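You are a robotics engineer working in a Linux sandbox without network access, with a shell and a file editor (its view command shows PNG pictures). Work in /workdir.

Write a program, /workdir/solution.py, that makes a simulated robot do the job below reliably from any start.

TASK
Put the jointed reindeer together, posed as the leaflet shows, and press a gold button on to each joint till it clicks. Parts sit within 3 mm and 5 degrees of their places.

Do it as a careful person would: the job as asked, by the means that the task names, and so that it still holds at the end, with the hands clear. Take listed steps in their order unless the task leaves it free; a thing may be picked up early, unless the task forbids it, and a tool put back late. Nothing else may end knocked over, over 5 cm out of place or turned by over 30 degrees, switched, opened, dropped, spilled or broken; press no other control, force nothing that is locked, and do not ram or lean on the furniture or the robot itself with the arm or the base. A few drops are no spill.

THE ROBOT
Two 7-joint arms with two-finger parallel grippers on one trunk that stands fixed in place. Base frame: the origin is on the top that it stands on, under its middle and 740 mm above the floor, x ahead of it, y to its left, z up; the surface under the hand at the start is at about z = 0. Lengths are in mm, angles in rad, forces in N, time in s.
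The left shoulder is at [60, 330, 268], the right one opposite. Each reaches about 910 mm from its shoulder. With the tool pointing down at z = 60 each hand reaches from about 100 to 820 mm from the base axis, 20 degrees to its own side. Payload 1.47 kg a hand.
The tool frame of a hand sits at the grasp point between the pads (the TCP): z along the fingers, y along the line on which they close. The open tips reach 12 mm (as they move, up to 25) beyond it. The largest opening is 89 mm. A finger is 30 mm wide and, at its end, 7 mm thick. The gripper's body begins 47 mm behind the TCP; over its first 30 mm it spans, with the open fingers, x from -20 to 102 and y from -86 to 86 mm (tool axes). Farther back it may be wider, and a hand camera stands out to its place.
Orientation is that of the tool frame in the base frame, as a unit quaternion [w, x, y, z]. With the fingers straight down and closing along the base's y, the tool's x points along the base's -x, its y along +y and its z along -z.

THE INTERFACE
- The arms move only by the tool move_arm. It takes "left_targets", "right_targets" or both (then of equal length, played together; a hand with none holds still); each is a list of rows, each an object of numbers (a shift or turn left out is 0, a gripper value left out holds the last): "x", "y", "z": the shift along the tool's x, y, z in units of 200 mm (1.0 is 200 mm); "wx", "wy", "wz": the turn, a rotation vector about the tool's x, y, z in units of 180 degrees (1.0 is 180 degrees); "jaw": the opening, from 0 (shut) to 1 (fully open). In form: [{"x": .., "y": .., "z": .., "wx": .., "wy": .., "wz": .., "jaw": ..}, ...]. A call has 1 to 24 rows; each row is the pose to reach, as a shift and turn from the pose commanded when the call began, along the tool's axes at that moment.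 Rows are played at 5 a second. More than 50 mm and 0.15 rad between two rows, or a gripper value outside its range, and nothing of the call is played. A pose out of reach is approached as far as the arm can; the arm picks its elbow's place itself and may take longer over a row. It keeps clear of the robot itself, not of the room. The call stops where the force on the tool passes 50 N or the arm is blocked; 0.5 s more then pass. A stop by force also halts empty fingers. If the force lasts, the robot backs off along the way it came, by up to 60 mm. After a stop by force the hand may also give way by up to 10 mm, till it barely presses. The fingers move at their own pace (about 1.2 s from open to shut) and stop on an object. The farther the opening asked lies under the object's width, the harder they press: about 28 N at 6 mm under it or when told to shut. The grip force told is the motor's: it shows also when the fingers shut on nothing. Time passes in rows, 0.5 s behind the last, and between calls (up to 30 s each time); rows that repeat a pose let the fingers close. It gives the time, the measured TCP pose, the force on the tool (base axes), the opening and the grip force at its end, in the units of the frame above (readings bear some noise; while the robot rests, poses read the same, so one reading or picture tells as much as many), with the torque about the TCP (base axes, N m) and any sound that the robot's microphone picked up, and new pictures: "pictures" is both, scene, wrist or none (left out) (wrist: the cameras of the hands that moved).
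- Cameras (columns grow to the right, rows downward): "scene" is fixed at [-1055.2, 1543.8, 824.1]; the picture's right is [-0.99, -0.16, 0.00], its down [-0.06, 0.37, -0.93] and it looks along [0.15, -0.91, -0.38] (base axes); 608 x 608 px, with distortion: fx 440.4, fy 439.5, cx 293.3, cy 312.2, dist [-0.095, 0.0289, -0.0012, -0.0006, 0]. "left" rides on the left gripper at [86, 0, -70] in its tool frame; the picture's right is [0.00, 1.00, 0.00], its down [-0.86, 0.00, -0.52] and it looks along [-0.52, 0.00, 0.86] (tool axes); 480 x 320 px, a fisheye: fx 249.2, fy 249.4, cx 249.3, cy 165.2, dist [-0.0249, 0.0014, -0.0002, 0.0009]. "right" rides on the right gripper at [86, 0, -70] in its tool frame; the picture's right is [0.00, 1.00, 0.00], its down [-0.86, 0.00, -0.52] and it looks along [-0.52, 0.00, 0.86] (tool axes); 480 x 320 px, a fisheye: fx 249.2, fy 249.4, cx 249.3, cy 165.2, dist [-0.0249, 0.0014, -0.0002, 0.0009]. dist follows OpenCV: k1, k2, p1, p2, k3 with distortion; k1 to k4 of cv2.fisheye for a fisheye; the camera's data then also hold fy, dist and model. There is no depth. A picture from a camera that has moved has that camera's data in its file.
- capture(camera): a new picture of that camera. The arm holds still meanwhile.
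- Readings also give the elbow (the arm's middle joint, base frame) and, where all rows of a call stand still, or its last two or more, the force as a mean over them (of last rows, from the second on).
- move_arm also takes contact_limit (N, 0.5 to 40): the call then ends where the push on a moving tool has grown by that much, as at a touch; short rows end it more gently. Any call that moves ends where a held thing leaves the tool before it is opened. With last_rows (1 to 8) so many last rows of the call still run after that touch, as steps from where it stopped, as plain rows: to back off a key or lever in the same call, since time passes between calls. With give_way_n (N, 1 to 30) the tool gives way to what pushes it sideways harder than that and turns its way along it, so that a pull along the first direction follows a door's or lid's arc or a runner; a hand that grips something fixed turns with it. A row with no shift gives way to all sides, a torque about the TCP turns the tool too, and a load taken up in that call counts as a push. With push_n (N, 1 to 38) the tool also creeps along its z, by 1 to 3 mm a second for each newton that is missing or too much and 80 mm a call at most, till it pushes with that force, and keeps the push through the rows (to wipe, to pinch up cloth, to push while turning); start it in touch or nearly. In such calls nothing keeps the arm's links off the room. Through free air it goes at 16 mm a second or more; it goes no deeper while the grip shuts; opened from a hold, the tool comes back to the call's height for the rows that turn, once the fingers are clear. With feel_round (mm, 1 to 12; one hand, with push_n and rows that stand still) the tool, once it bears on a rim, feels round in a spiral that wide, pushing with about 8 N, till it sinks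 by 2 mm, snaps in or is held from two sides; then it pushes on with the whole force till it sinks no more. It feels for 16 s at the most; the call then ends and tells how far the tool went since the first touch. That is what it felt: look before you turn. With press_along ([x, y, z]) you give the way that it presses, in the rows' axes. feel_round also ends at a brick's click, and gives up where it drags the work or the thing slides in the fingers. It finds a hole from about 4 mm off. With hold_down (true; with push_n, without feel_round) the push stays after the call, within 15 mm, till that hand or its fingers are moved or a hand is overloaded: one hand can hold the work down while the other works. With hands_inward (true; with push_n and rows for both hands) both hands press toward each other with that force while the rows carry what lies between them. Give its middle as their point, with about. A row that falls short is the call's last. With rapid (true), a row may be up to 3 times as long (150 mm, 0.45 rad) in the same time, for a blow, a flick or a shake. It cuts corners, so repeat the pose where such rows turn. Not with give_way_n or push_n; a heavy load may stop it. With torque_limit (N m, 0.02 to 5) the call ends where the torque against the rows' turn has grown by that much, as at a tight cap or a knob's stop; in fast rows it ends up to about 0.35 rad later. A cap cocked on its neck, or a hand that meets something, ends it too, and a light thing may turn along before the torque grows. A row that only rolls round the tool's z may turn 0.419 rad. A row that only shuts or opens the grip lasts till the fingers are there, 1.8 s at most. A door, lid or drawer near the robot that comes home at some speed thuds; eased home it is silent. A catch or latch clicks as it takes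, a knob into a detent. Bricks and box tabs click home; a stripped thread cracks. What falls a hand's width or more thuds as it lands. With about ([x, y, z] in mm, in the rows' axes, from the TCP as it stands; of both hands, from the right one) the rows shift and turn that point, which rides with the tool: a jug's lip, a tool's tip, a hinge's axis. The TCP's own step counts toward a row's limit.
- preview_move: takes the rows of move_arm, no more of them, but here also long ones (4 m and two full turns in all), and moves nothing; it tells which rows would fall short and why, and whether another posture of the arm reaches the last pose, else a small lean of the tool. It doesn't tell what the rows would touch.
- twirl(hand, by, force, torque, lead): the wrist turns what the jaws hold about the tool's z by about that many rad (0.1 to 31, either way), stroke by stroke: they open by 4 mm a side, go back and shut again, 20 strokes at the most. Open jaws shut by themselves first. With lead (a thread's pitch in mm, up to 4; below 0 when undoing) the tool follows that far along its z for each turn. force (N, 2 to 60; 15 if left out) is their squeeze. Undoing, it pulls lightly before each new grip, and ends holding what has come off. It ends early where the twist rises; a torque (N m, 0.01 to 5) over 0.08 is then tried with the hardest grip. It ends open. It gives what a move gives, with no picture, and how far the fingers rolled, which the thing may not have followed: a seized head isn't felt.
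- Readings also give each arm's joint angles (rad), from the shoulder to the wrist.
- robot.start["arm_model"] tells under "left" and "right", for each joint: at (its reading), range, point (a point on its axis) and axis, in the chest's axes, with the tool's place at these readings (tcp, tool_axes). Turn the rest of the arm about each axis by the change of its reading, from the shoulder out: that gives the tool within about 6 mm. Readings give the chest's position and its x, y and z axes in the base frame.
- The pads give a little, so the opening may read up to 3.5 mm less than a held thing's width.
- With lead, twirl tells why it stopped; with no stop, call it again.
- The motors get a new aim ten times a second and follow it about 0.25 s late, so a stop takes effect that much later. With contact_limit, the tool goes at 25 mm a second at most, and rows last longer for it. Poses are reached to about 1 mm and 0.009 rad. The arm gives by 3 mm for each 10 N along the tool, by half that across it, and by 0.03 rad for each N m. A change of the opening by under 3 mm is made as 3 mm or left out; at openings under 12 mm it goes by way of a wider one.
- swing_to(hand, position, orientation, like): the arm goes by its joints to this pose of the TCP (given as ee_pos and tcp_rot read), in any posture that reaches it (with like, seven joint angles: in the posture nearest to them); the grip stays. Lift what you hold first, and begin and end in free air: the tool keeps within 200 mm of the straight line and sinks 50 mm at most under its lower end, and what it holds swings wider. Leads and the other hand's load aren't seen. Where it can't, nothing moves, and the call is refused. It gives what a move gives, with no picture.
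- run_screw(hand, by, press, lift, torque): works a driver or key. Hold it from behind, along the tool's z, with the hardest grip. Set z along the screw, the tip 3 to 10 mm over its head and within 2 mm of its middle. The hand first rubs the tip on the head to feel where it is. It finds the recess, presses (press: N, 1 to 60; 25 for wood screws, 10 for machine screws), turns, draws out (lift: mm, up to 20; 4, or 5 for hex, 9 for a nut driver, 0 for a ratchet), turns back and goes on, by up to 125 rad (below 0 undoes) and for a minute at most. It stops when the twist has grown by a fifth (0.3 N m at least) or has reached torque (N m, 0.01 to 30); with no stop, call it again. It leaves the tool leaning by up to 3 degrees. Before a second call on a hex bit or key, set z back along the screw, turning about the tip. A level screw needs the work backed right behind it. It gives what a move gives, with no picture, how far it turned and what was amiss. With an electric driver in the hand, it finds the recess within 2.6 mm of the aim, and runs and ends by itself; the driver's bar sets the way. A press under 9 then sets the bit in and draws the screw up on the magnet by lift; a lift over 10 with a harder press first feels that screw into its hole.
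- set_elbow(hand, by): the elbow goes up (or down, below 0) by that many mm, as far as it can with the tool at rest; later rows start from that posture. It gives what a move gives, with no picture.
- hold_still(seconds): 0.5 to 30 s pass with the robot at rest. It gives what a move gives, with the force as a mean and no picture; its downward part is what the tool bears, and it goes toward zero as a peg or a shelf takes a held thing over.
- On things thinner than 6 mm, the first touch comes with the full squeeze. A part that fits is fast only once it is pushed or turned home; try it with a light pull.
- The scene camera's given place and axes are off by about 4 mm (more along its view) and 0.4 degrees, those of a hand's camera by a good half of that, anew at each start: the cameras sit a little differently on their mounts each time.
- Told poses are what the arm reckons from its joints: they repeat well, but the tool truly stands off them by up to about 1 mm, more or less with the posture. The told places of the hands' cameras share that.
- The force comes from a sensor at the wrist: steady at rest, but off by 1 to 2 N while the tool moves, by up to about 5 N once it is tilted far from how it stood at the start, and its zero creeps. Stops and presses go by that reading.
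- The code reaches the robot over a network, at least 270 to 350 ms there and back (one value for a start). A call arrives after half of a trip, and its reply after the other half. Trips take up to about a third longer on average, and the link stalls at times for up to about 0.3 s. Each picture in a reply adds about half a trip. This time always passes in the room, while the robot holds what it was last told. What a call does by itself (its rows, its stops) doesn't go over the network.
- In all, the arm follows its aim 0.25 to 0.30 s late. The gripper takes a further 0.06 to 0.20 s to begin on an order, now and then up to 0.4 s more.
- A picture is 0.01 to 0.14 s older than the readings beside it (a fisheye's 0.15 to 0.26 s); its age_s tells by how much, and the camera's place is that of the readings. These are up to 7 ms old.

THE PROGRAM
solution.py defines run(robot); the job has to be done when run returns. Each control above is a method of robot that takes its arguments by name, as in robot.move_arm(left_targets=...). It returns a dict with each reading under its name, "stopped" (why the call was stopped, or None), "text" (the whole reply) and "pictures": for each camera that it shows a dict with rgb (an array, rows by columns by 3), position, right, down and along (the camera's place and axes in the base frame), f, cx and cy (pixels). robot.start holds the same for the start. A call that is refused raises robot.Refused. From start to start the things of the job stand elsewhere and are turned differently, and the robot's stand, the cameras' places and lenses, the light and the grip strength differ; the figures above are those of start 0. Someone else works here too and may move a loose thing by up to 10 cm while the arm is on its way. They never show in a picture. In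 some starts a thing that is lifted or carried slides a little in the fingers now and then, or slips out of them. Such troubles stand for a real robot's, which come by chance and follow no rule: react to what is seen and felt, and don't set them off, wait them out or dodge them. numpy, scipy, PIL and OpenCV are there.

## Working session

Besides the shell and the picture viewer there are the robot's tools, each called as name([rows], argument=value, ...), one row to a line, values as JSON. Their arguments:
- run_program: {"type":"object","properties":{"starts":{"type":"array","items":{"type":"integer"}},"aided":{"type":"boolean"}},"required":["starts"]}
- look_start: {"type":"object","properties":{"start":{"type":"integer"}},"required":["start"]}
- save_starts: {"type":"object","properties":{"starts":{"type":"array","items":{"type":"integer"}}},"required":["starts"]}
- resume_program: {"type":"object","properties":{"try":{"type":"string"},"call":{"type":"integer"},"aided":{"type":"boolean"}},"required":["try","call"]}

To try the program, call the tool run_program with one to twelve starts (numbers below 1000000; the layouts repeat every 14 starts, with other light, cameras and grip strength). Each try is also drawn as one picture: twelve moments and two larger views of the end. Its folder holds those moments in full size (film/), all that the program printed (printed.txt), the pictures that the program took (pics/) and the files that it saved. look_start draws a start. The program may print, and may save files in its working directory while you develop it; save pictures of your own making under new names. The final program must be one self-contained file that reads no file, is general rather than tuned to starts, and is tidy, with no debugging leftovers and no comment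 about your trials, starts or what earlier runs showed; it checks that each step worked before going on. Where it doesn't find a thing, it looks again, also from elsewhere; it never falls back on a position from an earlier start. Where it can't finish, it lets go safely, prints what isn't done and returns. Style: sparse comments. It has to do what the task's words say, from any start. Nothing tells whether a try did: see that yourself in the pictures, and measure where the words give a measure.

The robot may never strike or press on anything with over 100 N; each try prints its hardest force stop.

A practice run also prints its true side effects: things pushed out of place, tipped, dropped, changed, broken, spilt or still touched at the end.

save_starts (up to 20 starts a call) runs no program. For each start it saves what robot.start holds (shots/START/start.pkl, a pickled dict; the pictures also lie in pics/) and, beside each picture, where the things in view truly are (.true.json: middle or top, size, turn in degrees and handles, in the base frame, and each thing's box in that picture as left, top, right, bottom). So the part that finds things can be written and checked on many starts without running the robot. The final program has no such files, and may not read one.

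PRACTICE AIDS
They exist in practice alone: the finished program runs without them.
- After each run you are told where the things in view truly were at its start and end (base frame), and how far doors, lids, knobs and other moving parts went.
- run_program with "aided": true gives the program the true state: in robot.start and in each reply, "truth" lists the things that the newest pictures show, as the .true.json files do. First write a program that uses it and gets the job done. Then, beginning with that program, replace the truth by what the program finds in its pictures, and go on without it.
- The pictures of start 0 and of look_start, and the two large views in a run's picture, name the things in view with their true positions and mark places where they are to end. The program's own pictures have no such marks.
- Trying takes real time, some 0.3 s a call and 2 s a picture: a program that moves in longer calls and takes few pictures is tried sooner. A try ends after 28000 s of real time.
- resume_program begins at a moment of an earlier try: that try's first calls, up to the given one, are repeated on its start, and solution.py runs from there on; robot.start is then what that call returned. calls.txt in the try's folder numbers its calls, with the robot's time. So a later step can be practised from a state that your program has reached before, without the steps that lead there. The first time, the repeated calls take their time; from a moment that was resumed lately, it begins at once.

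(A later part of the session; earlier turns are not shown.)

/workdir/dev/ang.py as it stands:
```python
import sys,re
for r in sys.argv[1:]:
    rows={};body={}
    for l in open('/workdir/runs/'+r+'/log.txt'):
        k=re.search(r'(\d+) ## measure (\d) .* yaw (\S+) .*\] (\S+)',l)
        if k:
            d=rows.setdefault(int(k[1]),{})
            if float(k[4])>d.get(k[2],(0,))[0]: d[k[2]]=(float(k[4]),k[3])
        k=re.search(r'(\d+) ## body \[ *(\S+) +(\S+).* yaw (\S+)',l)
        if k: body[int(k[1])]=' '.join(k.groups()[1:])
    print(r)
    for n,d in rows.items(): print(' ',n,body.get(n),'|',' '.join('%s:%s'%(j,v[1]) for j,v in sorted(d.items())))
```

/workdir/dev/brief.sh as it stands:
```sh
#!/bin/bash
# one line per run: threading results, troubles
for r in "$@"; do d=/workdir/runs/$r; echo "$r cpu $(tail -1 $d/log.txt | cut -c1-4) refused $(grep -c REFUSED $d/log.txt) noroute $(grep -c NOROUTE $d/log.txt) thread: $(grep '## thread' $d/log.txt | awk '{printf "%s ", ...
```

run_program(starts=[0,1,2,5,7,8], aided=true)

```text
start 0: the program ran to its end; ended at 840 s after 473 calls; force stops 0; side effects: none; picture: runs/022_start0/film.png
truly, at the start (base frame, mm): reindeer body middle [196.0, -420.0, 7.0], turned -91.0 degrees; reindeer hind leg middle [188.0, -72.0, 14.0], turned -72.0 degrees; reindeer hind leg middle [223.0, -181.0, 14.0], turned -72.0 degrees; reindeer foreleg middle [205.0, -127.0, 14.0], turned -72.0 degrees; reindeer foreleg middle [240.0, -236.0, 14.0], turned -72.0 degrees; reindeer tail middle [194.0, -599.0, 14.0], turned -90.0 degrees; reindeer head middle [209.0, -695.0, 14.0], turned -90.0 degrees; snap button middle [18.0, -558.0, 5.0], turned -86.0 degrees; snap button middle [14.0, -625.0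, 5.0], turned -87.0 degrees; snap button middle [32.0, -589.0, 5.0], turned -86.0 degrees; ribbed rest middle [205.0, -655.0, 6.0], turned 0.0 degrees; ribbed rest middle [213.0, -154.0, 6.0], turned 18.0 degrees
truly, at the end (base frame, mm): reindeer body middle [270.0, -443.0, 7.0], turned -93.0 degrees; reindeer hind leg middle [212.0, -419.0, 6.0], turned -92.0 degrees; reindeer hind leg middle [221.0, -369.0, 6.0], turned -114.0 degrees; reindeer foreleg middle [213.0, -517.0, 6.0], turned -68.0 degrees; reindeer foreleg middle [210.0, -466.0, 6.0], turned -92.0 degrees; reindeer tail middle [303.0, -366.0, 6.0], turned -43.0 degrees; reindeer head middle [321.0, -539.0, 6.0], turned -102.0 degrees; snap button middle [256.0, -386.0, 13.0], turned 34.0 degrees; snap button middle [292.0, -380.0, 13.0], turned 38.0 degrees; snap button middle [250.0, -467.0, 13.0], turned 152.0 degrees; snap button middle [250.0, -502.0, 13.0], turned -152.0 degrees; snap button middle [252.0, -421.0, 13.0], turned 4.0 degrees; snap button middle [286.0, -506.0, 13.0], turned -179.0 degrees; gift tag bundle middle [237.0, 375.0, 11.0], turned -86.0 degrees; leaflet middle [494.0, -438.0, 131.0], turned -86.0 degrees; red mailer right lid wing middle [253.0, 494.0, 1.0], turned to 0.0 degrees (shut 90.0, open 0.0)
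truly, parts that move: red mailer right lid wing turns from 90 (shut) to 0 (open) degrees: 0 at the start, 0 to 0 on the way, 0 at the end; red mailer right back ear turns from 90 (shut) to 0 (open) degrees: 0 at the start, 0 to 0 on the way, 0 at the end; red mailer right inner wall turns from 90 (shut) to 0 (open) degrees: 0 at the start, 0 to 0 on the way, 0 at the end; red mailer right wall top turns from 90 (shut) to 0 (open) degrees: 0 at the start, 0 to 0 on the way, 0 at the end; red mailer right outer wall turns from 90 (shut) to 0 (open) degrees: -0 at the start, -0 to -0 on the way, -0 at the end; red mailer tuck flap turns from 90 (shut) to 0 (open) degrees: -0 at the start, -0 to -0 on the way, -0 at the end
The reindeer is finished.

start 1: the program ran to its end; ended at 827 s after 475 calls; force stops 0; side effects: none; picture: runs/022_start1/film.png
truly, at the start (base frame, mm): reindeer body middle [144.0, -75.0, 7.0], turned 93.0 degrees; reindeer hind leg middle [215.0, -455.0, 14.0], turned 91.0 degrees; reindeer hind leg middle [213.0, -341.0, 14.0], turned 91.0 degrees; reindeer foreleg middle [214.0, -397.0, 14.0], turned 91.0 degrees; reindeer foreleg middle [212.0, -283.0, 14.0], turned 91.0 degrees; reindeer tail middle [231.0, 81.0, 14.0], turned 91.0 degrees; reindeer head middle [214.0, 177.0, 14.0], turned 91.0 degrees; snap button middle [288.0, 18.0, 5.0], turned 99.0 degrees; snap button middle [288.0, -201.0, 5.0], turned 69.0 degrees; snap button middle [312.0, 105.0, 5.0], turned 107.0 degrees; snap button middle [331.0, -169.0, 5.0], turned 91.0 degrees; snap button middle [368.0, 130.0, 5.0], turned 87.0 degrees; snap button middle [372.0, -349.0, 5.0], turned 56.0 degrees; ribbed rest middle [214.0, -369.0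, 6.0], turned -179.0 degrees; ribbed rest middle [218.0, 137.0, 6.0], turned -179.0 degrees
truly, at the end (base frame, mm): reindeer body middle [176.0, -92.0, 7.0], turned 85.0 degrees; reindeer hind leg middle [233.0, -120.0, 6.0], turned 84.0 degrees; reindeer hind leg middle [223.0, -168.0, 6.0], turned 63.0 degrees; reindeer foreleg middle [237.0, -21.0, 6.0], turned 109.0 degrees; reindeer foreleg middle [238.0, -72.0, 6.0], turned 86.0 degrees; reindeer tail middle [140.0, -168.0, 6.0], turned 134.0 degrees; reindeer head middle [131.0, 6.0, 5.0], turned 75.0 degrees; snap button middle [199.0, -34.0, 13.0], turned -115.0 degrees; snap button middle [198.0, -69.0, 13.0], turned 99.0 degrees; snap button middle [152.0, -154.0, 13.0], turned 166.0 degrees; snap button middle [188.0, -149.0, 13.0], turned -91.0 degrees; snap button middle [163.0, -29.0, 13.0], turned -4.0 degrees; snap button middle [194.0, -115.0, 13.0], turned 114.0 degrees; ribbed rest middle [214.0, -369.0, 6.0], turned -179.0 degrees; ribbed rest middle [218.0, 137.0, 6.0], turned -179.0 degrees
truly, parts that move: red mailer right inner wall turns from 90 (shut) to 0 (open) degrees: 0 at the start, 0 to 0 on the way, 0 at the end
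The reindeer is finished.

start 2: the program ran to its end; ended at 893 s after 504 calls; force stops 0; side effects: none; picture: runs/022_start2/film.png
truly, at the start (base frame, mm): reindeer body middle [192.0, 2.0, 7.0], turned -87.0 degrees; reindeer hind leg middle [186.0, 339.0, 14.0], turned -84.0 degrees; reindeer hind leg middle [198.0, 226.0, 14.0], turned -84.0 degrees; reindeer foreleg middle [192.0, 282.0, 14.0], turned -84.0 degrees; reindeer foreleg middle [204.0, 169.0, 14.0], turned -84.0 degrees; reindeer tail middle [233.0, -185.0, 14.0], turned -58.0 degrees; reindeer head middle [297.0, -258.0, 14.0], turned -58.0 degrees; snap button middle [113.0, -170.0, 5.0], turned -89.0 degrees; snap button middle [134.0, -131.0, 5.0], turned -68.0 degrees; snap button middle [39.0, 142.0, 5.0], turned -127.0 degrees; snap button middle [53.0, -145.0, 5.0], turned -105.0 degrees; snap button middle [78.0, 226.0, 5.0], turned -121.0 degrees; leaflet middle [501.0, -8.0, 131.0], turned -88.0 degrees; ribbed rest middle [273.0, -226.0, 6.0], turned 32.0 degrees; ribbed rest middle [195.0, 254.0, 6.0], turned 6.0 degrees
truly, at the end (base frame, mm): reindeer body middle [208.0, 15.0, 7.0], turned -88.0 degrees; reindeer hind leg middle [148.0, 36.0, 6.0], turned -89.0 degrees; reindeer hind leg middle [152.0, 86.0, 6.0], turned -110.0 degrees; reindeer foreleg middle [149.0, -11.0, 6.0], turned -88.0 degrees; reindeer foreleg middle [157.0, -62.0, 6.0], turned -65.0 degrees; reindeer tail middle [235.0, 96.0, 6.0], turned -38.0 degrees; reindeer head middle [266.0, -75.0, 5.0], turned -96.0 degrees; snap button middle [193.0, -45.0, 13.0], turned 60.0 degrees; snap button middle [190.0, -10.0, 13.0], turned -142.0 degrees; snap button middle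 [190.0, 71.0, 13.0], turned -38.0 degrees; snap button middle [224.0, 80.0, 13.0], turned 54.0 degrees; snap button middle [229.0, -46.0, 13.0], turned 136.0 degrees; snap button middle [188.0, 36.0, 13.0], turned -1.0 degrees; ribbed rest middle [273.0, -227.0, 6.0], turned 32.0 degrees; ribbed rest middle [195.0, 254.0, 6.0], turned 6.0 degrees; leaflet middle [501.0, -8.0, 131.0], turned -88.0 degrees
The reindeer is finished.

start 5: the program ran to its end; ended at 965 s after 545 calls; force stops 0; side effects: none; picture: runs/022_start5/film.png
truly, at the start (base frame, mm): reindeer body middle [140.0, 31.0, 7.0], turned -60.0 degrees; reindeer hind leg middle [230.0, 372.0, 14.0], turned -97.0 degrees; reindeer hind leg middle [216.0, 259.0, 14.0], turned -97.0 degrees; reindeer foreleg middle [222.0, 315.0, 14.0], turned -97.0 degrees; reindeer foreleg middle [209.0, 201.0, 14.0], turned -97.0 degrees; reindeer tail middle [194.0, -181.0, 14.0], turned -75.0 degrees; reindeer head middle [234.0, -270.0, 14.0], turned -75.0 degrees; snap button middle [-17.0, -106.0, 5.0], turned -86.0 degrees; snap button middle [72.0, 182.0, 5.0], turned -63.0 degrees; snap button middle [89.0, -137.0, 5.0], turned -53.0 degrees; snap button middle [37.0, 248.0, 5.0], turned -84.0 degrees; snap button middle [74.0, -201.0, 5.0], turned -104.0 degrees; snap button middle [78.0, 215.0, 5.0], turned -85.0 degrees; leaflet middle [517.0, -46.0, 131.0], turned -95.0 degrees; ribbed rest middle [221.0, -232.0, 6.0], turned 15.0 degrees; ribbed rest middle [219.0, 287.0, 6.0], turned -7.0 degrees
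truly, at the end (base frame, mm): reindeer body middle [203.0, 55.0, 7.0], turned -61.0 degrees; reindeer hind leg middle [141.0, 44.0, 6.0], turned -59.0 degrees; reindeer hind leg middle [122.0, 92.0, 6.0], turned -83.0 degrees; reindeer foreleg middle [193.0, -38.0, 6.0], turned -37.0 degrees; reindeer foreleg middle [163.0, 4.0, 6.0], turned -61.0 degrees; reindeer tail middle [191.0, 138.0, 6.0], turned -12.0 degrees; reindeer head middle [296.0, 0.0, 6.0], turned -70.0 degrees; snap button middle [161.0, 96.0, 13.0], turned -6.0 degrees; snap button middle [217.0, -6.0, 13.0], turned 118.0 degrees; snap button middle [188.0, 120.0, 13.0], turned -112.0 degrees; snap button middle [198.0, 24.0, 13.0], turned -81.0 degrees; snap button middle [249.0, 10.0, 13.0], turned -14.0 degrees; snap button middle [176.0, 64.0, 13.0], turned 130.0 degrees; ribbed rest middle [219.0, 287.0, 6.0], turned -7.0 degrees; ribbed rest middle [221.0, -232.0, 6.0], turned 15.0 degrees; leaflet middle [517.0, -46.0, 131.0], turned -95.0 degrees
The reindeer is finished.

start 7: the program ran to its end; ended at 515 s after 300 calls; force stops 0; side effects: none; picture: runs/022_start7/film.png
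truly, at the start (base frame, mm): reindeer body middle [186.0, -363.0, 7.0], turned -91.0 degrees; reindeer hind leg middle [169.0, -49.0, 14.0], turned -103.0 degrees; reindeer hind leg middle [144.0, -160.0, 14.0], turned -103.0 degrees; reindeer foreleg middle [156.0, -105.0, 14.0], turned -103.0 degrees; reindeer foreleg middle [130.0, -216.0, 14.0], turned -103.0 degrees; reindeer tail middle [174.0, -605.0, 14.0], turned -98.0 degrees; reindeer head middle [177.0, -702.0, 14.0], turned -98.0 degrees; snap button middle [176.0, -509.0, 5.0], turned -101.0 degrees; snap button middle [-13.0, -244.0, 5.0], turned -65.0 degrees; snap button middle [31.0, -474.0, 5.0], turned -77.0 degrees; snap button middle [23.0, -200.0, 5.0], turned -69.0 degrees; snap button middle [-7.0, -562.0, 5.0], turned -68.0 degrees; snap button middle [6.0, -111.0, 5.0], turned -86.0 degrees; ribbed rest middle [179.0, -662.0, 6.0], turned -8.0 degrees; leaflet middle [514.0, -256.0, 131.0], turned -89.0 degrees; ribbed rest middle [150.0, -132.0, 6.0], turned -13.0 degrees
truly, at the end (base frame, mm): reindeer body middle [276.0, -385.0, 7.0], turned -91.0 degrees; reindeer hind leg middle [225.0, -312.0, 5.0], turned -114.0 degrees; reindeer hind leg middle [218.0, -361.0, 5.0], turned -93.0 degrees; reindeer foreleg middle [215.0, -408.0, 5.0], turned -92.0 degrees; reindeer foreleg middle [130.0, -216.0, 14.0], turned -103.0 degrees; reindeer tail middle [174.0, -605.0, 14.0], turned -98.0 degrees; reindeer head middle [177.0, -702.0, 14.0], turned -98.0 degrees; snap button middle [176.0, -509.0, 5.0], turned -101.0 degrees; snap button middle [-13.0, -244.0, 5.0], turned -65.0 degrees; snap button middle [23.0, -200.0, 5.0], turned -69.0 degrees; snap button middle [6.0, -111.0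, 5.0], turned -86.0 degrees; gift tag bundle middle [237.0, 375.0, 11.0], turned -86.0 degrees; leaflet middle [514.0, -256.0, 131.0], turned -89.0 degrees; red mailer right lid wing middle [253.0, 494.0, 1.0], turned to 0.0 degrees (shut 90.0, open 0.0); red mailer right back ear middle [172.0, 483.0, 1.0], turned to 0.0 degrees (shut 90.0, open 0.0); red mailer right inner wall middle [95.0, 425.0, 1.0], turned to 0.0 degrees (shut 90.0, open 0.0)
truly, parts that move: red mailer right lid wing turns from 90 (shut) to 0 (open) degrees: 0 at the start, 0 to 0 on the way, 0 at the end; red mailer right back ear turns from 90 (shut) to 0 (open) degrees: 0 at the start, 0 to 0 on the way, 0 at the end; red mailer right inner wall turns from 90 (shut) to 0 (open) degrees: 0 at the start, 0 to 0 on the way, 0 at the end; red mailer right wall top turns from 90 (shut) to 0 (open) degrees: 0 at the start, 0 to 0 on the way, 0 at the end
Trying again: the hand cannot get there this way
Trying again: the hand cannot get there this way
Trying again: the hand cannot get there this way
Trying again: the hand cannot get there this way
Trying again: the hand cannot get there this way
Trying again: the hand cannot get there this way
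Trying again: the hand cannot get there this way
Trying again: the hand cannot get there this way
Not done: foreleg, tail, head, button on the hind leg, button on the hind leg, button on the foreleg, button on the foreleg, button on the tail, button on the head

start 8: the program ran to its end; ended at 454 s after 234 calls; force stops 0; side effects: none; picture: runs/022_start8/film.png
truly, at the start (base frame, mm): reindeer body middle [214.0, -5.0, 7.0], turned -62.0 degrees; reindeer hind leg middle [268.0, 360.0, 14.0], turned -83.0 degrees; reindeer hind leg middle [282.0, 247.0, 14.0], turned -83.0 degrees; reindeer foreleg middle [274.0, 303.0, 14.0], turned -83.0 degrees; reindeer foreleg middle [288.0, 190.0, 14.0], turned -83.0 degrees; reindeer tail middle [182.0, -182.0, 14.0], turned -97.0 degrees; reindeer head middle [186.0, -279.0, 14.0], turned -97.0 degrees; snap button middle [157.0, 166.0, 5.0], turned -99.0 degrees; leaflet middle [509.0, -15.0, 131.0], turned -88.0 degrees; ribbed rest middle [278.0, 275.0, 6.0], turned 7.0 degrees; ribbed rest middle [187.0, -239.0, 6.0], turned -7.0 degrees
truly, at the end (base frame, mm): reindeer body middle [214.0, -6.0, 7.0], turned -62.0 degrees; reindeer hind leg middle [151.0, -14.0, 5.0], turned -62.0 degrees; reindeer hind leg middle [133.0, 33.0, 5.0], turned -85.0 degrees; reindeer foreleg middle [202.0, -98.0, 5.0], turned -38.0 degrees; reindeer foreleg middle [173.0, -55.0, 5.0], turned -62.0 degrees; reindeer tail middle [203.0, 78.0, 6.0], turned -13.0 degrees; reindeer head middle [186.0, -279.0, 14.0], turned -97.0 degrees; snap button middle [70.0, -113.0, 5.0], turned -123.0 degrees; snap button middle [4.0, 163.0, 5.0], turned -58.0 degrees; snap button middle [9.0, -221.0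, 5.0], turned -123.0 degrees; snap button middle [13.0, 117.0, 5.0], turned -63.0 degrees; snap button middle [21.0, -259.0, 5.0], turned -80.0 degrees; snap button middle [157.0, 166.0, 5.0], turned -99.0 degrees; ribbed rest middle [278.0, 275.0, 6.0], turned 7.0 degrees; ribbed rest middle [187.0, -239.0, 6.0], turned -7.0 degrees; leaflet middle [509.0, -15.0, 131.0], turned -88.0 degrees
Trying again: out of reach
Trying again: out of reach
Trying again: out of reach
Trying again: out of reach
Trying again: out of reach
Trying again: out of reach
Trying again: out of reach
Trying again: out of reach
Not done: head, button on the hind leg, button on the hind leg, button on the foreleg, button on the foreleg, button on the tail, button on the head
```

```bash
cd /workdir/runs; bash ../dev/brief.sh 022_*
```

```text
022_start0 cpu   97 refused 1 noroute 2 thread: 0.2 0.2 0.6 8.8 0.6 0.4 0.1 1.0 0.9 1.8 1.5 1.9 1.7 
  468 269.71 -443.33 -92.5 | 0:1.2 1:1.5 2:1.1 3:1.5 4:0.5 5:0.4
022_start1 cpu   63 refused 7 noroute 0 thread: 0.2 0.4 -0.3 0.0 0.9 0.1 1.8 1.6 1.4 1.5 1.4 1.5 
  85 ## held -1.89  0.03 -0.38 yaw 1.3 tilt  0.  -0.1 0.99
 150 ## held -0.32  3.69  0.09 yaw 0.4 tilt -0.6  0.6 0.96
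  466 177.04 -90.8 85.2 | 0:0.6 1:-0.8 2:1.0 3:0.3 4:0.3 5:-0.1
022_start2 cpu   95 refused 7 noroute 2 thread: 0.3 0.4 0.8 0.7 0.5 0.4 1.3 1.9 1.2 1.5 1.4 1.7 
 127 ## held -0.65 -0.76 -0.12 yaw -1.1 tilt 0.3 2.  0.93
 441 ## held  0.24  0.08 -0.   yaw -0.0 tilt -0.  0. 0.49
  493 206.74 15.5 -88.3 | 0:0.8 1:-0.0 2:0.5 3:0.4 4:1.5 5:1.5
022_start5 cpu   93 refused 12 noroute 0 thread: 0.6 0.6 0.2 0.5 0.3 1.4 1.7 1.1 1.7 1.3 1.5 1.5 
 256 ## held 0.91 1.78 1.59 yaw -0.1 tilt -1.4 -1.2 0.9
  531 202.2 52.96 -60.7 | 0:0.7 1:2.1 2:0.5 3:0.5 4:0.7 5:0.8
022_start7 cpu   74 refused 2 noroute 0 thread: 0.4 0.7 0.2 
 161 ## TROUBLE the hand cannot get there this way
 182 ## TROUBLE the hand cannot get there this way
 202 ## TROUBLE the hand cannot get there this way
 225 ## TROUBLE the hand cannot get there this way
 240 ## TROUBLE the hand cannot get there this way
 264 ## TROUBLE the hand cannot get there this way
 279 ## TROUBLE the hand cannot get there this way
 294 ## TROUBLE the hand cannot get there this way
  283 275.66 -385.72 -91.5 | 0:0.1 1:-0.9 2:0.3
022_start8 cpu   59 refused 1 noroute 0 thread: -0.1 0.7 0.4 0.3 0.5 
 185 ## TROUBLE out of reach
 191 ## TROUBLE out of reach
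 197 ## TROUBLE out of reach
 204 ## TROUBLE out of reach
 211 ## TROUBLE out of reach
 218 ## TROUBLE out of reach
 225 ## TROUBLE out of reach
 231 ## TROUBLE out of reach
  228 213.06 -7.34 -62.0 | 0:-0.7 1:0.1 2:0.1 3:0.2 4:0.3
```

```bash
cd /workdir/dev; wc -l *.py; cat kin.py
```

```text
    12 ang.py
   175 arm.py
    14 build.py
    29 cam.py
    21 dbg.py
    33 dbg0.py
    19 e10.py
    14 e7.py
    18 e8.py
    34 e9.py
    37 fake.py
    23 fitshapes.py
   508 job.py
   325 kin.py
     9 lay.py
    23 leaf.py
    14 leaf2.py
    13 mont.py
    28 ref.py
    37 refine.py
    45 shapes.py
    10 show.py
    85 sim.py
     2 sub.py
    19 tdet.py
   341 vis.py
  1888 total
import numpy as np
from numpy.linalg import inv
from scipy.spatial.transform import Rotation

SIDES = ('left', 'right')
UP = np.array([0., 0., 1.])
OPEN = 88.9
HEADINGS = np.linspace(0, 2 * np.pi, 12, endpoint=False)
LENS = np.array([86., 0., -70.])
SIGHT = np.array([-0.517, 0., 0.856])
GAZE = np.array([-0.296, 0., 0.955])
MOUNT = Rotation.from_matrix(np.c_[[0, 1, 0], np.cross(SIGHT, [0, 1, 0]), SIGHT]).as_matrix()
EFFORT = np.array([0.8, 0.8, 0.7, 0.7, 0.7, 0.5, 0.25])
LEAST_GAP, TRAVEL_GAP, TRAVEL_FLOOR = 5., 22., 26.

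# Capsules (link, end, end, radius) of the right arm stretched upward, from its shoulder.
ARM_SHAPE = [(1, (0, -15, 0), (0, -15, 0), 52), (2, (0, 65, 0), (0, 65, 0), 50), (2, (0, 70, 40), (0, 60, 110), 45),
             (2, (0, 20, 130), (0, 0, 165), 50), (3, (0, 0, 190), (52, 10, 293), 50),
             (4, (52, -60, 293), (-20, -55, 375), 45), (4, (-25, -30, 400), (-25, 0, 420), 48),
             (5, (-25, 0, 460), (-25, 0, 510), 42), (5, (-25, -45, 540), (-25, -62, 635), 34),
             (6, (-25, 0, 635), (-101, 0, 640), 42), (6, (-101, 0, 670), (-101, 0, 720), 40)]
HAND_SHAPE = [((0, 0, -140), (0, 0, -85), 40), ((0, -22, -85), (0, 22, -85), 34), ((50, 0, -112), (80, 0, -85), 13),
              ((88, 0, -76), (88, 0, -76), 20)]
WRIST = (0, 0, -260, 20)
FOOT_SHAPE = [((0, 0, -260), (0, 0, -35), 50), ((-60, 0, -235), (-78, 0, -235), 24)]
MAST_SHAPE = [((0, 0, 0), (0, 0, 46), 50), ((-95, 0, 92), (43, 0, 92), 34), ((0, 0, 110), (-155, 0, 690), 27),
              ((-120, -30, 790), (-120, 30, 790), 65)]


def turn(axis, angle):
    angle = np.asarray(angle, float)
    i, j = (axis + 1) % 3, (axis + 2) % 3
    R = np.zeros(angle.shape + (3, 3))
    R[..., axis, axis] = 1
    R[..., i, i] = R[..., j, j] = np.cos(angle)
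    R[..., j, i] = np.sin(angle)
    R[..., i, j] = -np.sin(angle)
    return R


def wrap(angle):
    return (angle + np.pi) % (2 * np.pi) - np.pi


def apply(R, v):
    return (R @ np.asarray(v, float)[..., None])[..., 0]


def back(R):
    return np.swapaxes(R, -1, -2)


def norm(v):
    return np.linalg.norm(v, axis=-1)


def frame(p=(0, 0, 0), R=np.eye(3)):
    T = np.eye(4)
    T[:3, :3], T[:3, 3] = R, p
    return T


def flat(x, y, z, yaw=0.):
    return frame((x, y, z), turn(2, yaw))


def nudge(v):
    return frame(v[:3], Rotation.from_rotvec(v[3:]).as_matrix())


def raised(T, by):
    return frame(UP * by) @ T


def backed(T, by):
    return T @ frame(-UP * by)


def carry(T, points):
    return np.asarray(points, float) @ T[:3, :3].T + T[:3, 3]


def yaw_of(T):
    return np.arctan2(T[1, 0], T[0, 0])


def spin_of(T):
    return Rotation.from_matrix(T[:3, :3]).as_rotvec()


def pointing(heading, lean=0.):
    """Fingers down, the camera's side toward the heading; a lean raises the camera."""
    return turn(2, heading) @ turn(1, -lean) @ np.diag([1., -1., -1.])


def tip_reach(width):
    """The fingers swing on links, so their tips come forward as they shut."""
    return np.sqrt(55. ** 2 - (width / 2 - 9.) ** 2) - 30.


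def balls_of(capsules):
    out = []
    for a, b, r in capsules:
        a, b = np.array(a, float), np.array(b, float)
        out += [[*p, r] for p in np.linspace(a, b, int(np.ceil(norm(b - a) / r / 0.9)) + 1)]
    return np.array(out)


def hand_balls(width):
    y, z = width / 2, tip_reach(width)
    fingers = [c for s in (-1, 1) for c in (
        ((-6, s * (y + 2), z - 7), (6, s * (y + 2), z - 7), 8), ((0, s * (y + 2), z - 22), (0, s * (y + 4), z - 34), 15),
        ((0, s * (y + 18), z - 52), (0, s * (y + 25), z - 65), 17))]
    return balls_of(HAND_SHAPE + fingers)


def gaps(a, ra, b, rb):
    d2 = (a * a).sum(-1)[..., :, None] + (b * b).sum(-1)[..., None, :] - 2 * a @ back(b)
    return np.sqrt(np.maximum(d2, 0)) - ra[:, None] - rb


class Chain:
    """One arm's kinematics, from the model that the robot tells."""

    def __init__(self, start, side):
        model = start['arm_model'][side]
        chest, origin = np.array(start['chest axes']).T, np.array(start['chest position'])
        axes, points = np.array(model['axis']) @ chest.T, np.array(model['point']) @ chest.T + origin
        tcp, tool = chest @ model['tcp'] + origin, chest @ np.array(model['tool_axes']).T
        for k, angle in enumerate(model['at']):
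            R, p = Rotation.from_rotvec(-angle * axes[k] / norm(axes[k])).as_matrix(), points[k].copy()
            axes[k:], points[k:] = axes[k:] @ R.T, (points[k:] - p) @ R.T + p
            tcp, tool = R @ (tcp - p) + p, R @ tool
        self.points, self.tcp, self.tool = points, tcp, Rotation.from_matrix(tool).as_matrix()
        self.shoulder = points[0]
        self.about = np.abs(axes).argmax(1)
        self.sign = np.sign(axes[range(7), self.about])
        self.low, self.high = np.array(model['range']).T
        parts = [(link, balls_of([shape])) for link, *shape in ARM_SHAPE]
        self.link = np.concatenate([[link] * len(b) for link, b in parts])
        self.shape = np.vstack([b for _, b in parts]) * [1, self.sign[0], 1, 1] + [*self.shoulder, 0]
        self.foot = balls_of(FOOT_SHAPE) + [*self.shoulder, 0]

    def frames(self, q):
        q = np.asarray(q, float)
        R, t = [np.broadcast_to(np.eye(3), q.shape[:-1] + (3, 3))], [np.zeros(q.shape[:-1] + (3,))]
        for k, p in enumerate(self.points):
            step = turn(self.about[k], self.sign[k] * q[..., k])
            t.append(t[-1] + apply(R[-1], p - step @ p))
            R.append(R[-1] @ step)
        return np.stack(R, -3), np.stack(t, -2)

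    def pose(self, q):
        R, t = self.frames(q)
        return R[..., 7, :, :] @ self.tcp + t[..., 7, :], R[..., 7, :, :] @ self.tool

    def balls(self, q, hand):
        R, t = self.frames(q)
        link = np.r_[self.link, [7] * len(hand)]
        rest = np.vstack([self.shape[:, :3], hand[:, :3] @ self.tool.T + self.tcp])
        return apply(R[..., link, :, :], rest) + t[..., link, :], np.r_[self.shape[:, 3], hand[:, 3]], link

    def slack(self, q):
        return np.minimum(q - self.low, self.high - q).min(-1)

    def postures(self, T, step=0.04):
        """All postures for a pose, swept over the last joint."""
        p, R = T[:3, 3], T[:3, :3]
        S, E, W, F = self.points[[0, 3, 4, 6]]
        u, v, G = E - S, W - E, R @ self.tool.T
        q7 = np.tile(np.arange(self.low[6], self.high[6], step), 2)
        branch = np.repeat([1, -1], len(q7) // 2)
        G6 = G @ turn(2, -q7)
        reach = S - p - G @ (F - self.tcp) - G6 @ (W - F)
        with np.errstate(invalid='ignore'):
            bend = np.arccos(((reach ** 2).sum(1) - u @ u - v @ v) / (2 * norm(u) * norm(v)))
            q4 = np.arctan2(u[0], u[2]) - np.arctan2(v[0], v[2]) + bend
            s4, s6 = -turn(1, -q4) @ u - v, apply(back(G6), reach)
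            q6 = wrap(branch * np.arccos(s4[:, 2] / np.hypot(s6[:, 0], s6[:, 2])) - np.arctan2(s6[:, 0], s6[:, 2]))
        s5 = apply(turn(1, q6), s6)
        q5 = wrap(np.arctan2(s4[:, 1], s4[:, 0]) - np.arctan2(s5[:, 1], s5[:, 0]))
        G3 = G6 @ back(turn(1, q4) @ turn(2, q5) @ turn(1, q6))
        q1, q3 = np.arctan2(G3[:, 1, 2], G3[:, 0, 2]), np.arctan2(G3[:, 2, 1], -G3[:, 2, 0])
        q2 = np.arccos(np.clip(G3[:, 2, 2], -1, 1))
        q = np.vstack([np.c_[q1, q2, q3, q4, q5, q6, q7],
                       np.c_[wrap(q1 + np.pi), -q2, wrap(q3 + np.pi), q4, q5, q6, q7]])
        q = q[np.isfinite(q).all(1) & (np.abs(q[:, 0] + q[:, 2]) < 3.4)] * self.sign
        return q[self.slack(q) > 0.03]

    def follow(self, q, T):
        """The postures passed when the tool goes straight to a pose with the least joint motion."""
        q, p, R = np.array(q, float, ndmin=2), T[:3, 3], T[:3, :3]
        p0, R0 = self.pose(q)
        spin = Rotation.from_matrix(R @ back(R0)).as_rotvec()
        count = int(max(norm(p - p0).max() / 15, norm(spin).max() / 0.08)) + 1
        path = []
        for share in np.r_[np.arange(1, count + 1) / count, 1]:
            F, t = self.frames(q)
            at, tool = F[:, 7] @ self.tcp + t[:, 7], F[:, 7] @ self.tool
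            axes = np.stack([F[:, k, :, self.about[k]] * self.sign[k] for k in range(7)], 1)
            arms = at[:, None] - apply(F[:, :7], self.points) - t[:, :7]
            J = back(np.concatenate([np.cross(axes, arms) / 300, axes], 2))
            aim = Rotation.from_rotvec(spin * share).as_matrix() @ R0
            miss = np.c_[(p0 + (p - p0) * share - at) / 300, Rotation.from_matrix(aim @ back(tool)).as_rotvec()]
            q = q + (back(J) @ np.linalg.solve(J @ back(J) + 1e-4 * np.eye(6), miss[..., None]))[..., 0]
            path.append(q)
        return np.stack(path, 1)


class Room:
    """The space that the arms may use: a box, less the stands behind the mat's closed sides."""

    def __init__(self, low, high, edges=()):
        self.low, self.high, self.edges = np.array(low, float), np.array(high, float), edges

    def gap(self, c, r):
        free = np.minimum(c[..., :2] - self.low, self.high - c[..., :2]).min(-1)
        for way, edge in self.edges:
            front = (way * (edge - c[..., 0]) + 0.36 * c[..., 2]) * 0.94
            free = np.minimum(free, np.maximum(front, c[..., 2] - 270))
        return free - r


class Space:
    """Clearance and paths for one arm while the other stands still."""

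    def __init__(self, chain, hand, fixed, room):
        self.chain, self.hand, self.fixed, self.room = chain, hand, fixed, room
        self.guards = np.array([chain.shoulder[:2] * (1, side) + (x, 0) for side in (-1, 1) for x in (-25, 15)])

    def guard_gap(self, c, r):
        """The robot keeps its hands out of a zone round each arm's foot, which begins a little over the table."""
        section = r ** 2 - np.maximum(np.abs(c[..., 2] - 95) - 67, 0) ** 2
        gap = norm(c[..., None, :2] - self.guards).min(-1) - 67.5 - np.sqrt(np.abs(section))
        return np.where(section > 0, gap, np.inf).min(-1)

    def clearance(self, q):
        c, r, link = self.chain.balls(q, self.hand)
        padded = r + np.minimum(0.4 * r, 13)
        out = [self.room.gap(c, r).min(-1), (c[..., link < 7, 2] - r[link < 7]).min(-1) - 40,
               self.guard_gap(c[..., link == 7, :], r[link == 7]) + LEAST_GAP]
        for a, balls in ((link > 1, self.fixed), (link > 2, self.chain.foot)):
            out.append(gaps(c[..., a, :], padded[a], balls[:, :3], balls[:, 3]).min((-1, -2)))
        for a, b in ((link > 4, link < 3), (link == 7, (link == 3) | (link == 4))):
            out.append(gaps(c[..., a, :], padded[a], c[..., b, :], r[b]).min((-1, -2)))
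        return np.min(out, 0)

    def lowest(self, q):
        c, r, link = self.chain.balls(q, self.hand)
        return (c[..., 2] - r)[..., link > 2].min(-1)

    def strain(self, path):
        """How tight and how awkward runs of postures are; infinite where they can't be played."""
        clear, slack, q = self.clearance(path).min(1), self.chain.slack(path).min(1), path[:, 0]
        R, t = self.chain.frames(q)
        elbow = (R[:, 3] @ self.chain.points[3] + t[:, 3])[:, 2]
        total = (np.maximum(35 - clear, 0) ** 2 / 80 + np.maximum(0.3 - slack, 0) * 15 + np.maximum(480 - elbow, 0) / 60
                 + 0.7 * np.abs(q[:, 4]) + 2 * np.maximum(np.abs(q[:, 2]) - 1.2, 0) + 5 * np.maximum(1.5 - q[:, 3], 0)
                 + 2 * np.abs(np.diff(path, axis=1)).sum(1)[:, :6].max(1))
        return np.where((clear > LEAST_GAP) & (slack > 0.06), total, np.inf)

    def choices(self, poses, now=None, keep=10):
        """(cost, posture at the first pose) of the ways to run through the poses in straight lines."""
        def cost(path):
            return self.strain(path) + (0 if now is None else np.abs(path[:, 0] - now) @ EFFORT)

        q = self.chain.postures(poses[-1])
        first = cost(q[:, None])
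        picked = []
        while len(picked) < keep and np.isfinite(first).any():
            picked.append(q[first.argmin()])
            first[np.abs(q - picked[-1]).max(1) < 0.2] = np.inf
        if not picked:
            return []
        path = np.array(picked)[:, None]
        for pose in poses[-2::-1]:
            path = np.concatenate([self.chain.follow(path[:, 0], pose)[:, ::-1], path], 1)
        q = path[:, 0]
        total = cost(path) + np.maximum(TRAVEL_GAP - self.clearance(q), 0)
        good = np.isfinite(total) & (norm(self.chain.pose(q)[0] - poses[0][:3, 3]) < 2)
        return list(zip(total[good], q[good]))

    def route(self, start, goal, rng, gap, floor, tries=300):
        """Postures that lead from start to goal along free straight lines in joint space, or None."""
        ends = np.array([start, goal])
        have, height = self.clearance(ends), self.lowest(ends)

        def free(a, b):
            q = np.linspace(a, b, int(np.abs(b - a) @ EFFORT / 0.035) + 2)
            away = np.maximum(np.abs(q[:, None] - ends)[..., :6].max(-1) - 0.1, 0)
            bad = np.flatnonzero((self.clearance(q) < np.minimum((have + 25 * away).min(1), gap) - 2)
                                 | (self.lowest(q) < np.minimum((height + 25 * away).min(1), floor) - 2))
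            return (q[-1], True) if not len(bad) else (q[max(bad[0] - 2, 0)], False)

        if free(start, goal)[1]:
            return [start, goal]
        trees = [[(start, None)], [(goal, None)]]
        for n in range(tries):
            spread = rng.uniform(0.1, min(0.3 + n / 60, 1.5))
            aim = np.clip(start + (goal - start) * rng.random() + spread * rng.normal(size=7),
                          self.chain.low + 0.1, self.chain.high - 0.1)
            for tree in trees[::1 if n % 2 else -1]:
                near = tree[int((np.abs(np.array([node[0] for node in tree]) - aim) @ EFFORT).argmin())]
                aim, met = free(near[0], aim)
                tree.append((aim, near))
            if met:
                break
        else:
            return None
        path = []
        for tree in trees:
            node, path = tree[-1], path[::-1]
            while node:
                path.append(node[0])
                node = node[1]
        for _ in range(40):
            i, j = sorted(rng.choice(len(path) - 1, 2))
            a, b = (path[k] + (path[k + 1] - path[k]) * rng.random() for k in (i, j))
            if j > i and free(a, b)[1]:
                path[i + 1:j + 1] = [a, b]
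        out = [0]
        while out[-1] < len(path) - 1:
            last = out[-1]
            out.append(next(j for j in range(len(path) - 1, last, -1) if j == last + 1 or free(path[last], path[j])[1]))
        return [path[i] for i in out]
```

```bash
cd /workdir/dev; cat arm.py; cat dbg0.py
```

```text
from vis import *
import re


class Trouble(Exception):
    """A step did not work."""


def row(way):
    return dict(zip(('x', 'y', 'z', 'wx', 'wy', 'wz'), (way / np.repeat([200, np.pi], 3)).tolist()))


class Arm:
    """One arm: its readings, straight moves, planned swings and pictures."""

    def __init__(self, robot, side):
        self.robot, self.side, self.chain = robot, side, Chain(robot.start, side)
        self.other = self.home = self.thing = self.held = None
        self.parked = self.calibrated = self.clicked = False
        self.floor, self.fix, self.trail, self.barred = 280., np.eye(4), [], []
        self.rng = np.random.default_rng(0)
        self.read(robot.start)
        self.aim = self.pose
        balls = self.balls()
        self.room = Room(np.minimum(balls[:, :2].min(0) - 80, -NEAR), np.maximum(balls[:, :2].max(0) + 80, NEAR[1]))

    def read(self, reply):
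        turned = Rotation.from_quat(np.roll(reply[self.side + '_tcp_rot'], -1))
        self.pose = frame(reply[self.side + '_ee_pos'], turned.as_matrix())
        self.q, self.width = np.array(reply[self.side + '_joint angles']), reply[self.side + '_grip_width']
        self.force = np.array(reply[self.side + '_ft_force'])
        self.clicked |= bool(re.search('heard:.*(snap|click)', reply.get('text') or ''))

    def balls(self, q=None):
        c, r, _ = self.chain.balls(self.q if q is None else q, hand_balls(self.width))
        return np.vstack([np.c_[c, r], self.chain.foot])

    def loaded(self, width):
        """The hand's shape with what it holds."""
        load = carry(self.held, self.thing.points[::24] - UP * self.thing.height) if self.thing else np.zeros((0, 3))
        return np.vstack([hand_balls(width), np.c_[load, [0] * len(load)]])

    def space(self, hand=None, other=None):
        hand = self.loaded(self.width) if hand is None else hand
        fixed = self.other.balls(other)
        fixed[:, 3] += 20 * (fixed[:, 2] > 200)
        return Space(self.chain, hand, np.vstack([fixed, balls_of(MAST_SHAPE)]), self.room)

    def way_to(self, goal):
        way = inv(self.aim) @ goal
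        return np.r_[way[:3, 3], spin_of(way)]

    def reaches(self, *poses):
        reply = self.robot.preview_move(**{self.side + '_targets': [row(self.way_to(pose)) for pose in poses]})
        LOG('preview', poses[-1][:3, 3], reply['text'][:200])
        return 'short by' not in reply['text']

    def move(self, goal=None, width=None, step=30., hold=0, orbit=0., **options):
        """Goes straight to the goal, or circles about that line. Returns whether it got there."""
        goal = self.aim if goal is None else goal
        while True:
            start, way = self.aim, self.way_to(goal)
            count = int(max(norm(way[:3]) / step, norm(way[3:]) / 0.12)) + 1
            shares = np.r_[np.arange(1, count + 1) / count, [1] * hold][:24]
            jaw = {} if width is None else {'jaw': min(width / OPEN, 1.)}
            rows = [row(s * way + np.r_[circle(5)[k % 5], 0, 0, 0] * orbit * min(5 - 5 * s, 1)) | jaw for k, s in enumerate(shares)]
            reply = self.robot.move_arm(**{self.side + '_targets': rows}, **options)
            self.read(reply)
            self.aim = start @ nudge(way * shares[-1])
            LOG(self.side, 'move', self.aim[:3, 3].round(1), 'err', (self.pose - self.aim)[:3, 3].round(1), 'f', self.force, 'w', self.width, 'clr', int(self.space().clearance(self.q)), EXTRA(reply))
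            if "on the row's line" in reply['text']:
                self.aim = start @ nudge(way * ((inv(start) @ self.pose)[:3, 3] @ way[:3]) / max(way[:3] @ way[:3], 1e-6))
            elif reply['stopped'] or 'short by' in reply['text'] or norm((self.pose - self.aim)[:3, 3]) > 12:
                self.aim = self.pose
                if 'contact_limit' not in options:
                    raise Trouble(reply['stopped'] or 'the arm fell short')
            if reply['stopped'] or shares[-1] == 1:
                return not reply['stopped']

    def swing(self, goal, gap):
        path = self.space().route(self.q, goal, self.rng, gap, self.floor)
        if not path:
            LOG('NOROUTE', gap, self.q, goal)
            return False
        ahead = [q for a, b in zip(path, path[1:]) for q in np.linspace(a, b, int(np.abs(b - a)[:6].max()) + 2)[1:]]
        while ahead:
            q = ahead.pop(0)
            p, R = self.chain.pose(q)
            try:
                reply = self.robot.swing_to(hand=self.side, position=p.tolist(), like=q.tolist(),
                                            orientation=np.roll(Rotation.from_matrix(R).as_quat(), 1).tolist())
            except self.robot.Refused:
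                LOG('REFUSED', self.side, gap, self.q, q, self.width)
                if np.abs(q - self.q).max() < 0.25:
                    self.barred.append(p)
                    return False
                ahead[:0] = (self.q + q) / 2, q
                continue
            self.read(reply)
            LOG(self.side, 'swing', p.round(), q, 'dq', np.abs(self.q - q).max().round(2), 'clr', int(self.space().clearance(self.q)), EXTRA(reply))
            self.aim = self.pose if reply['stopped'] else frame(p, R)
            if reply['stopped']:
                raise Trouble(reply['stopped'])
            if np.abs(q - self.q).max() > 0.35:
                return False
        return True

    def entry(self, pose, width):
        """A pose in free air from which the tool can go straight to the given one."""
        hand = np.vstack([self.loaded(width), WRIST])
        centres = carry(pose, hand[:, :3])
        shifts = (np.arange(0, 160, 10)[:, None, None] * circle(16)).reshape(-1, 3)
        columns = np.array([self.chain.shoulder[:2], self.other.chain.shoulder[:2], (0, 0)])
        lack = -gaps((centres + shifts[:, None])[..., :2], hand[:, 3], columns, np.array([135, 115, 125])).min((1, 2))
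        shift = shifts[(norm(shifts) + 4 * np.maximum(lack, 0)).argmin()]
        return raised(frame(shift) @ pose, max(self.floor + 10 - (centres[:, 2] - hand[:, 3]).min(), 0))

    def plans(self, options, width, moving=True, limit=np.inf):
        """(cost, option, poses, posture), best first, for options that are (penalty, poses to run through)."""
        space, found = self.space(hand_balls(width), self.other.home), []
        for index in np.argsort([penalty for penalty, _ in options], kind='stable'):
            penalty, poses = options[index]
            if penalty + 2 >= min([plan[0] for plan in found] + [limit]):
                break
            poses = [self.entry(poses[0], width), *poses]
            penalty += 3 * sum(norm(place - poses[0][:3, 3]) < 50 for place in self.barred)
            found += [(cost + penalty, index, poses, q) for cost, q in space.choices(poses, self.q if moving else None)]
        return sorted(found, key=lambda plan: plan[0])

    def travel(self, postures):
        """Swings to the first of the postures that it finds a way to. Returns which one that is."""
        self.retreat()
        self.parked = False
        for gap in TRAVEL_GAP + np.array([14, 30, 0, 14]):
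            for index, q in enumerate(postures):
                if self.swing(q, gap):
                    return index
        raise Trouble('no way there for the %s arm' % self.side)

    def enter(self, plans, width=None):
        """Brings the tool to the first pose of the best option that it can get to. Returns which one that is."""
        self.other.park()
        self.retreat()
        if width and width < self.width - 3:
            self.move(width=width)
        LOG('plans', [(round(p[0], 1), int(p[1])) for p in plans[:4]])
        _, index, poses, _ = plans[self.travel([plan[3] for plan in plans[:4]])]
        self.trail = poses[:1]
        self.move(poses[1], width, hold=1 + int(abs((width or self.width) - self.width) / 14))
        self.trail = poses[:2]
        return index

    def park(self):
        if self.home is not None and not self.parked:
            self.travel([self.home])
            self.parked = True

    def lower(self, goal, step=2.):
        """Goes down to the goal unless it touches something first. Returns the height that is left."""
        self.move(goal, step=step, contact_limit=3.)
        return self.pose[2, 3] - goal[2, 3]

    def retreat(self):
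        while self.trail:
            pose = self.trail.pop()
            if norm((pose - self.aim)[:3, 3]) > 3:
                self.move(pose)

    def look(self):
        view = View(self.robot.capture(camera=self.side)['pictures'][self.side], self.pose[:3, 3], self.fix)
        view.calibrated = self.calibrated
        view.hide_fingers(view.tool, self.width)
        view.hide_balls(np.vstack([self.space().fixed, self.chain.foot, self.balls()[:len(self.chain.link)]]))
        LOG(KEEP(view))
        return view
import pickle
import time
np.set_printoptions(suppress=True, precision=2, linewidth=250, legacy='1.25')
LOGF = open('log.txt', 'w')
CALLS = [0]
T0 = time.process_time()
def LOG(*a):
    print('%4.0f %4d' % (time.process_time() - T0, CALLS[0]), *a, file=LOGF, flush=True)
def EXTRA(d):
    return ' / '.join(l for l in d['text'].split('\n') if not l.startswith(('left_','right_','chest','head pan','truth')) and 'allow a turn' not in l)[:400]
def PR(T): return '%s yaw %.1f tilt %s'%(T[:3,3].round(2),np.degrees(yaw_of(T)),np.degrees(T[2,:2]).round(1))
def WATCH(robot):
    out = open('truth.txt', 'w')
    def wrapped(f):
        def g(**k):
            d = f(**k)
            CALLS[0] += 1
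            for t in d.get('truth', []) if isinstance(d, dict) else []:
                print(CALLS[0], t['name'], t.get('centre'), t.get('yaw'), t.get('size'), file=out, flush=True)
            return d
        return g
    for n in ('move_arm', 'swing_to', 'capture', 'preview_move'):
        try: setattr(robot, n, wrapped(getattr(robot, n)))
        except Exception as e: return e
def KEEP(view):
    with open('views.pkl', 'ab') as f:
        d = dict(view.__dict__, n=CALLS[0]); d['rgb'] = cv2.imencode('.png', view.rgb.round().astype(np.uint8))[1]; d['clear'] = cv2.imencode('.png', view.clear)[1]
        pickle.dump(d, f)
    return 'look'

STATE = None
def RESUME(job):
    if STATE: job.note_fitted(set(STATE[0])); job.buttoned = set(STATE[1])
```

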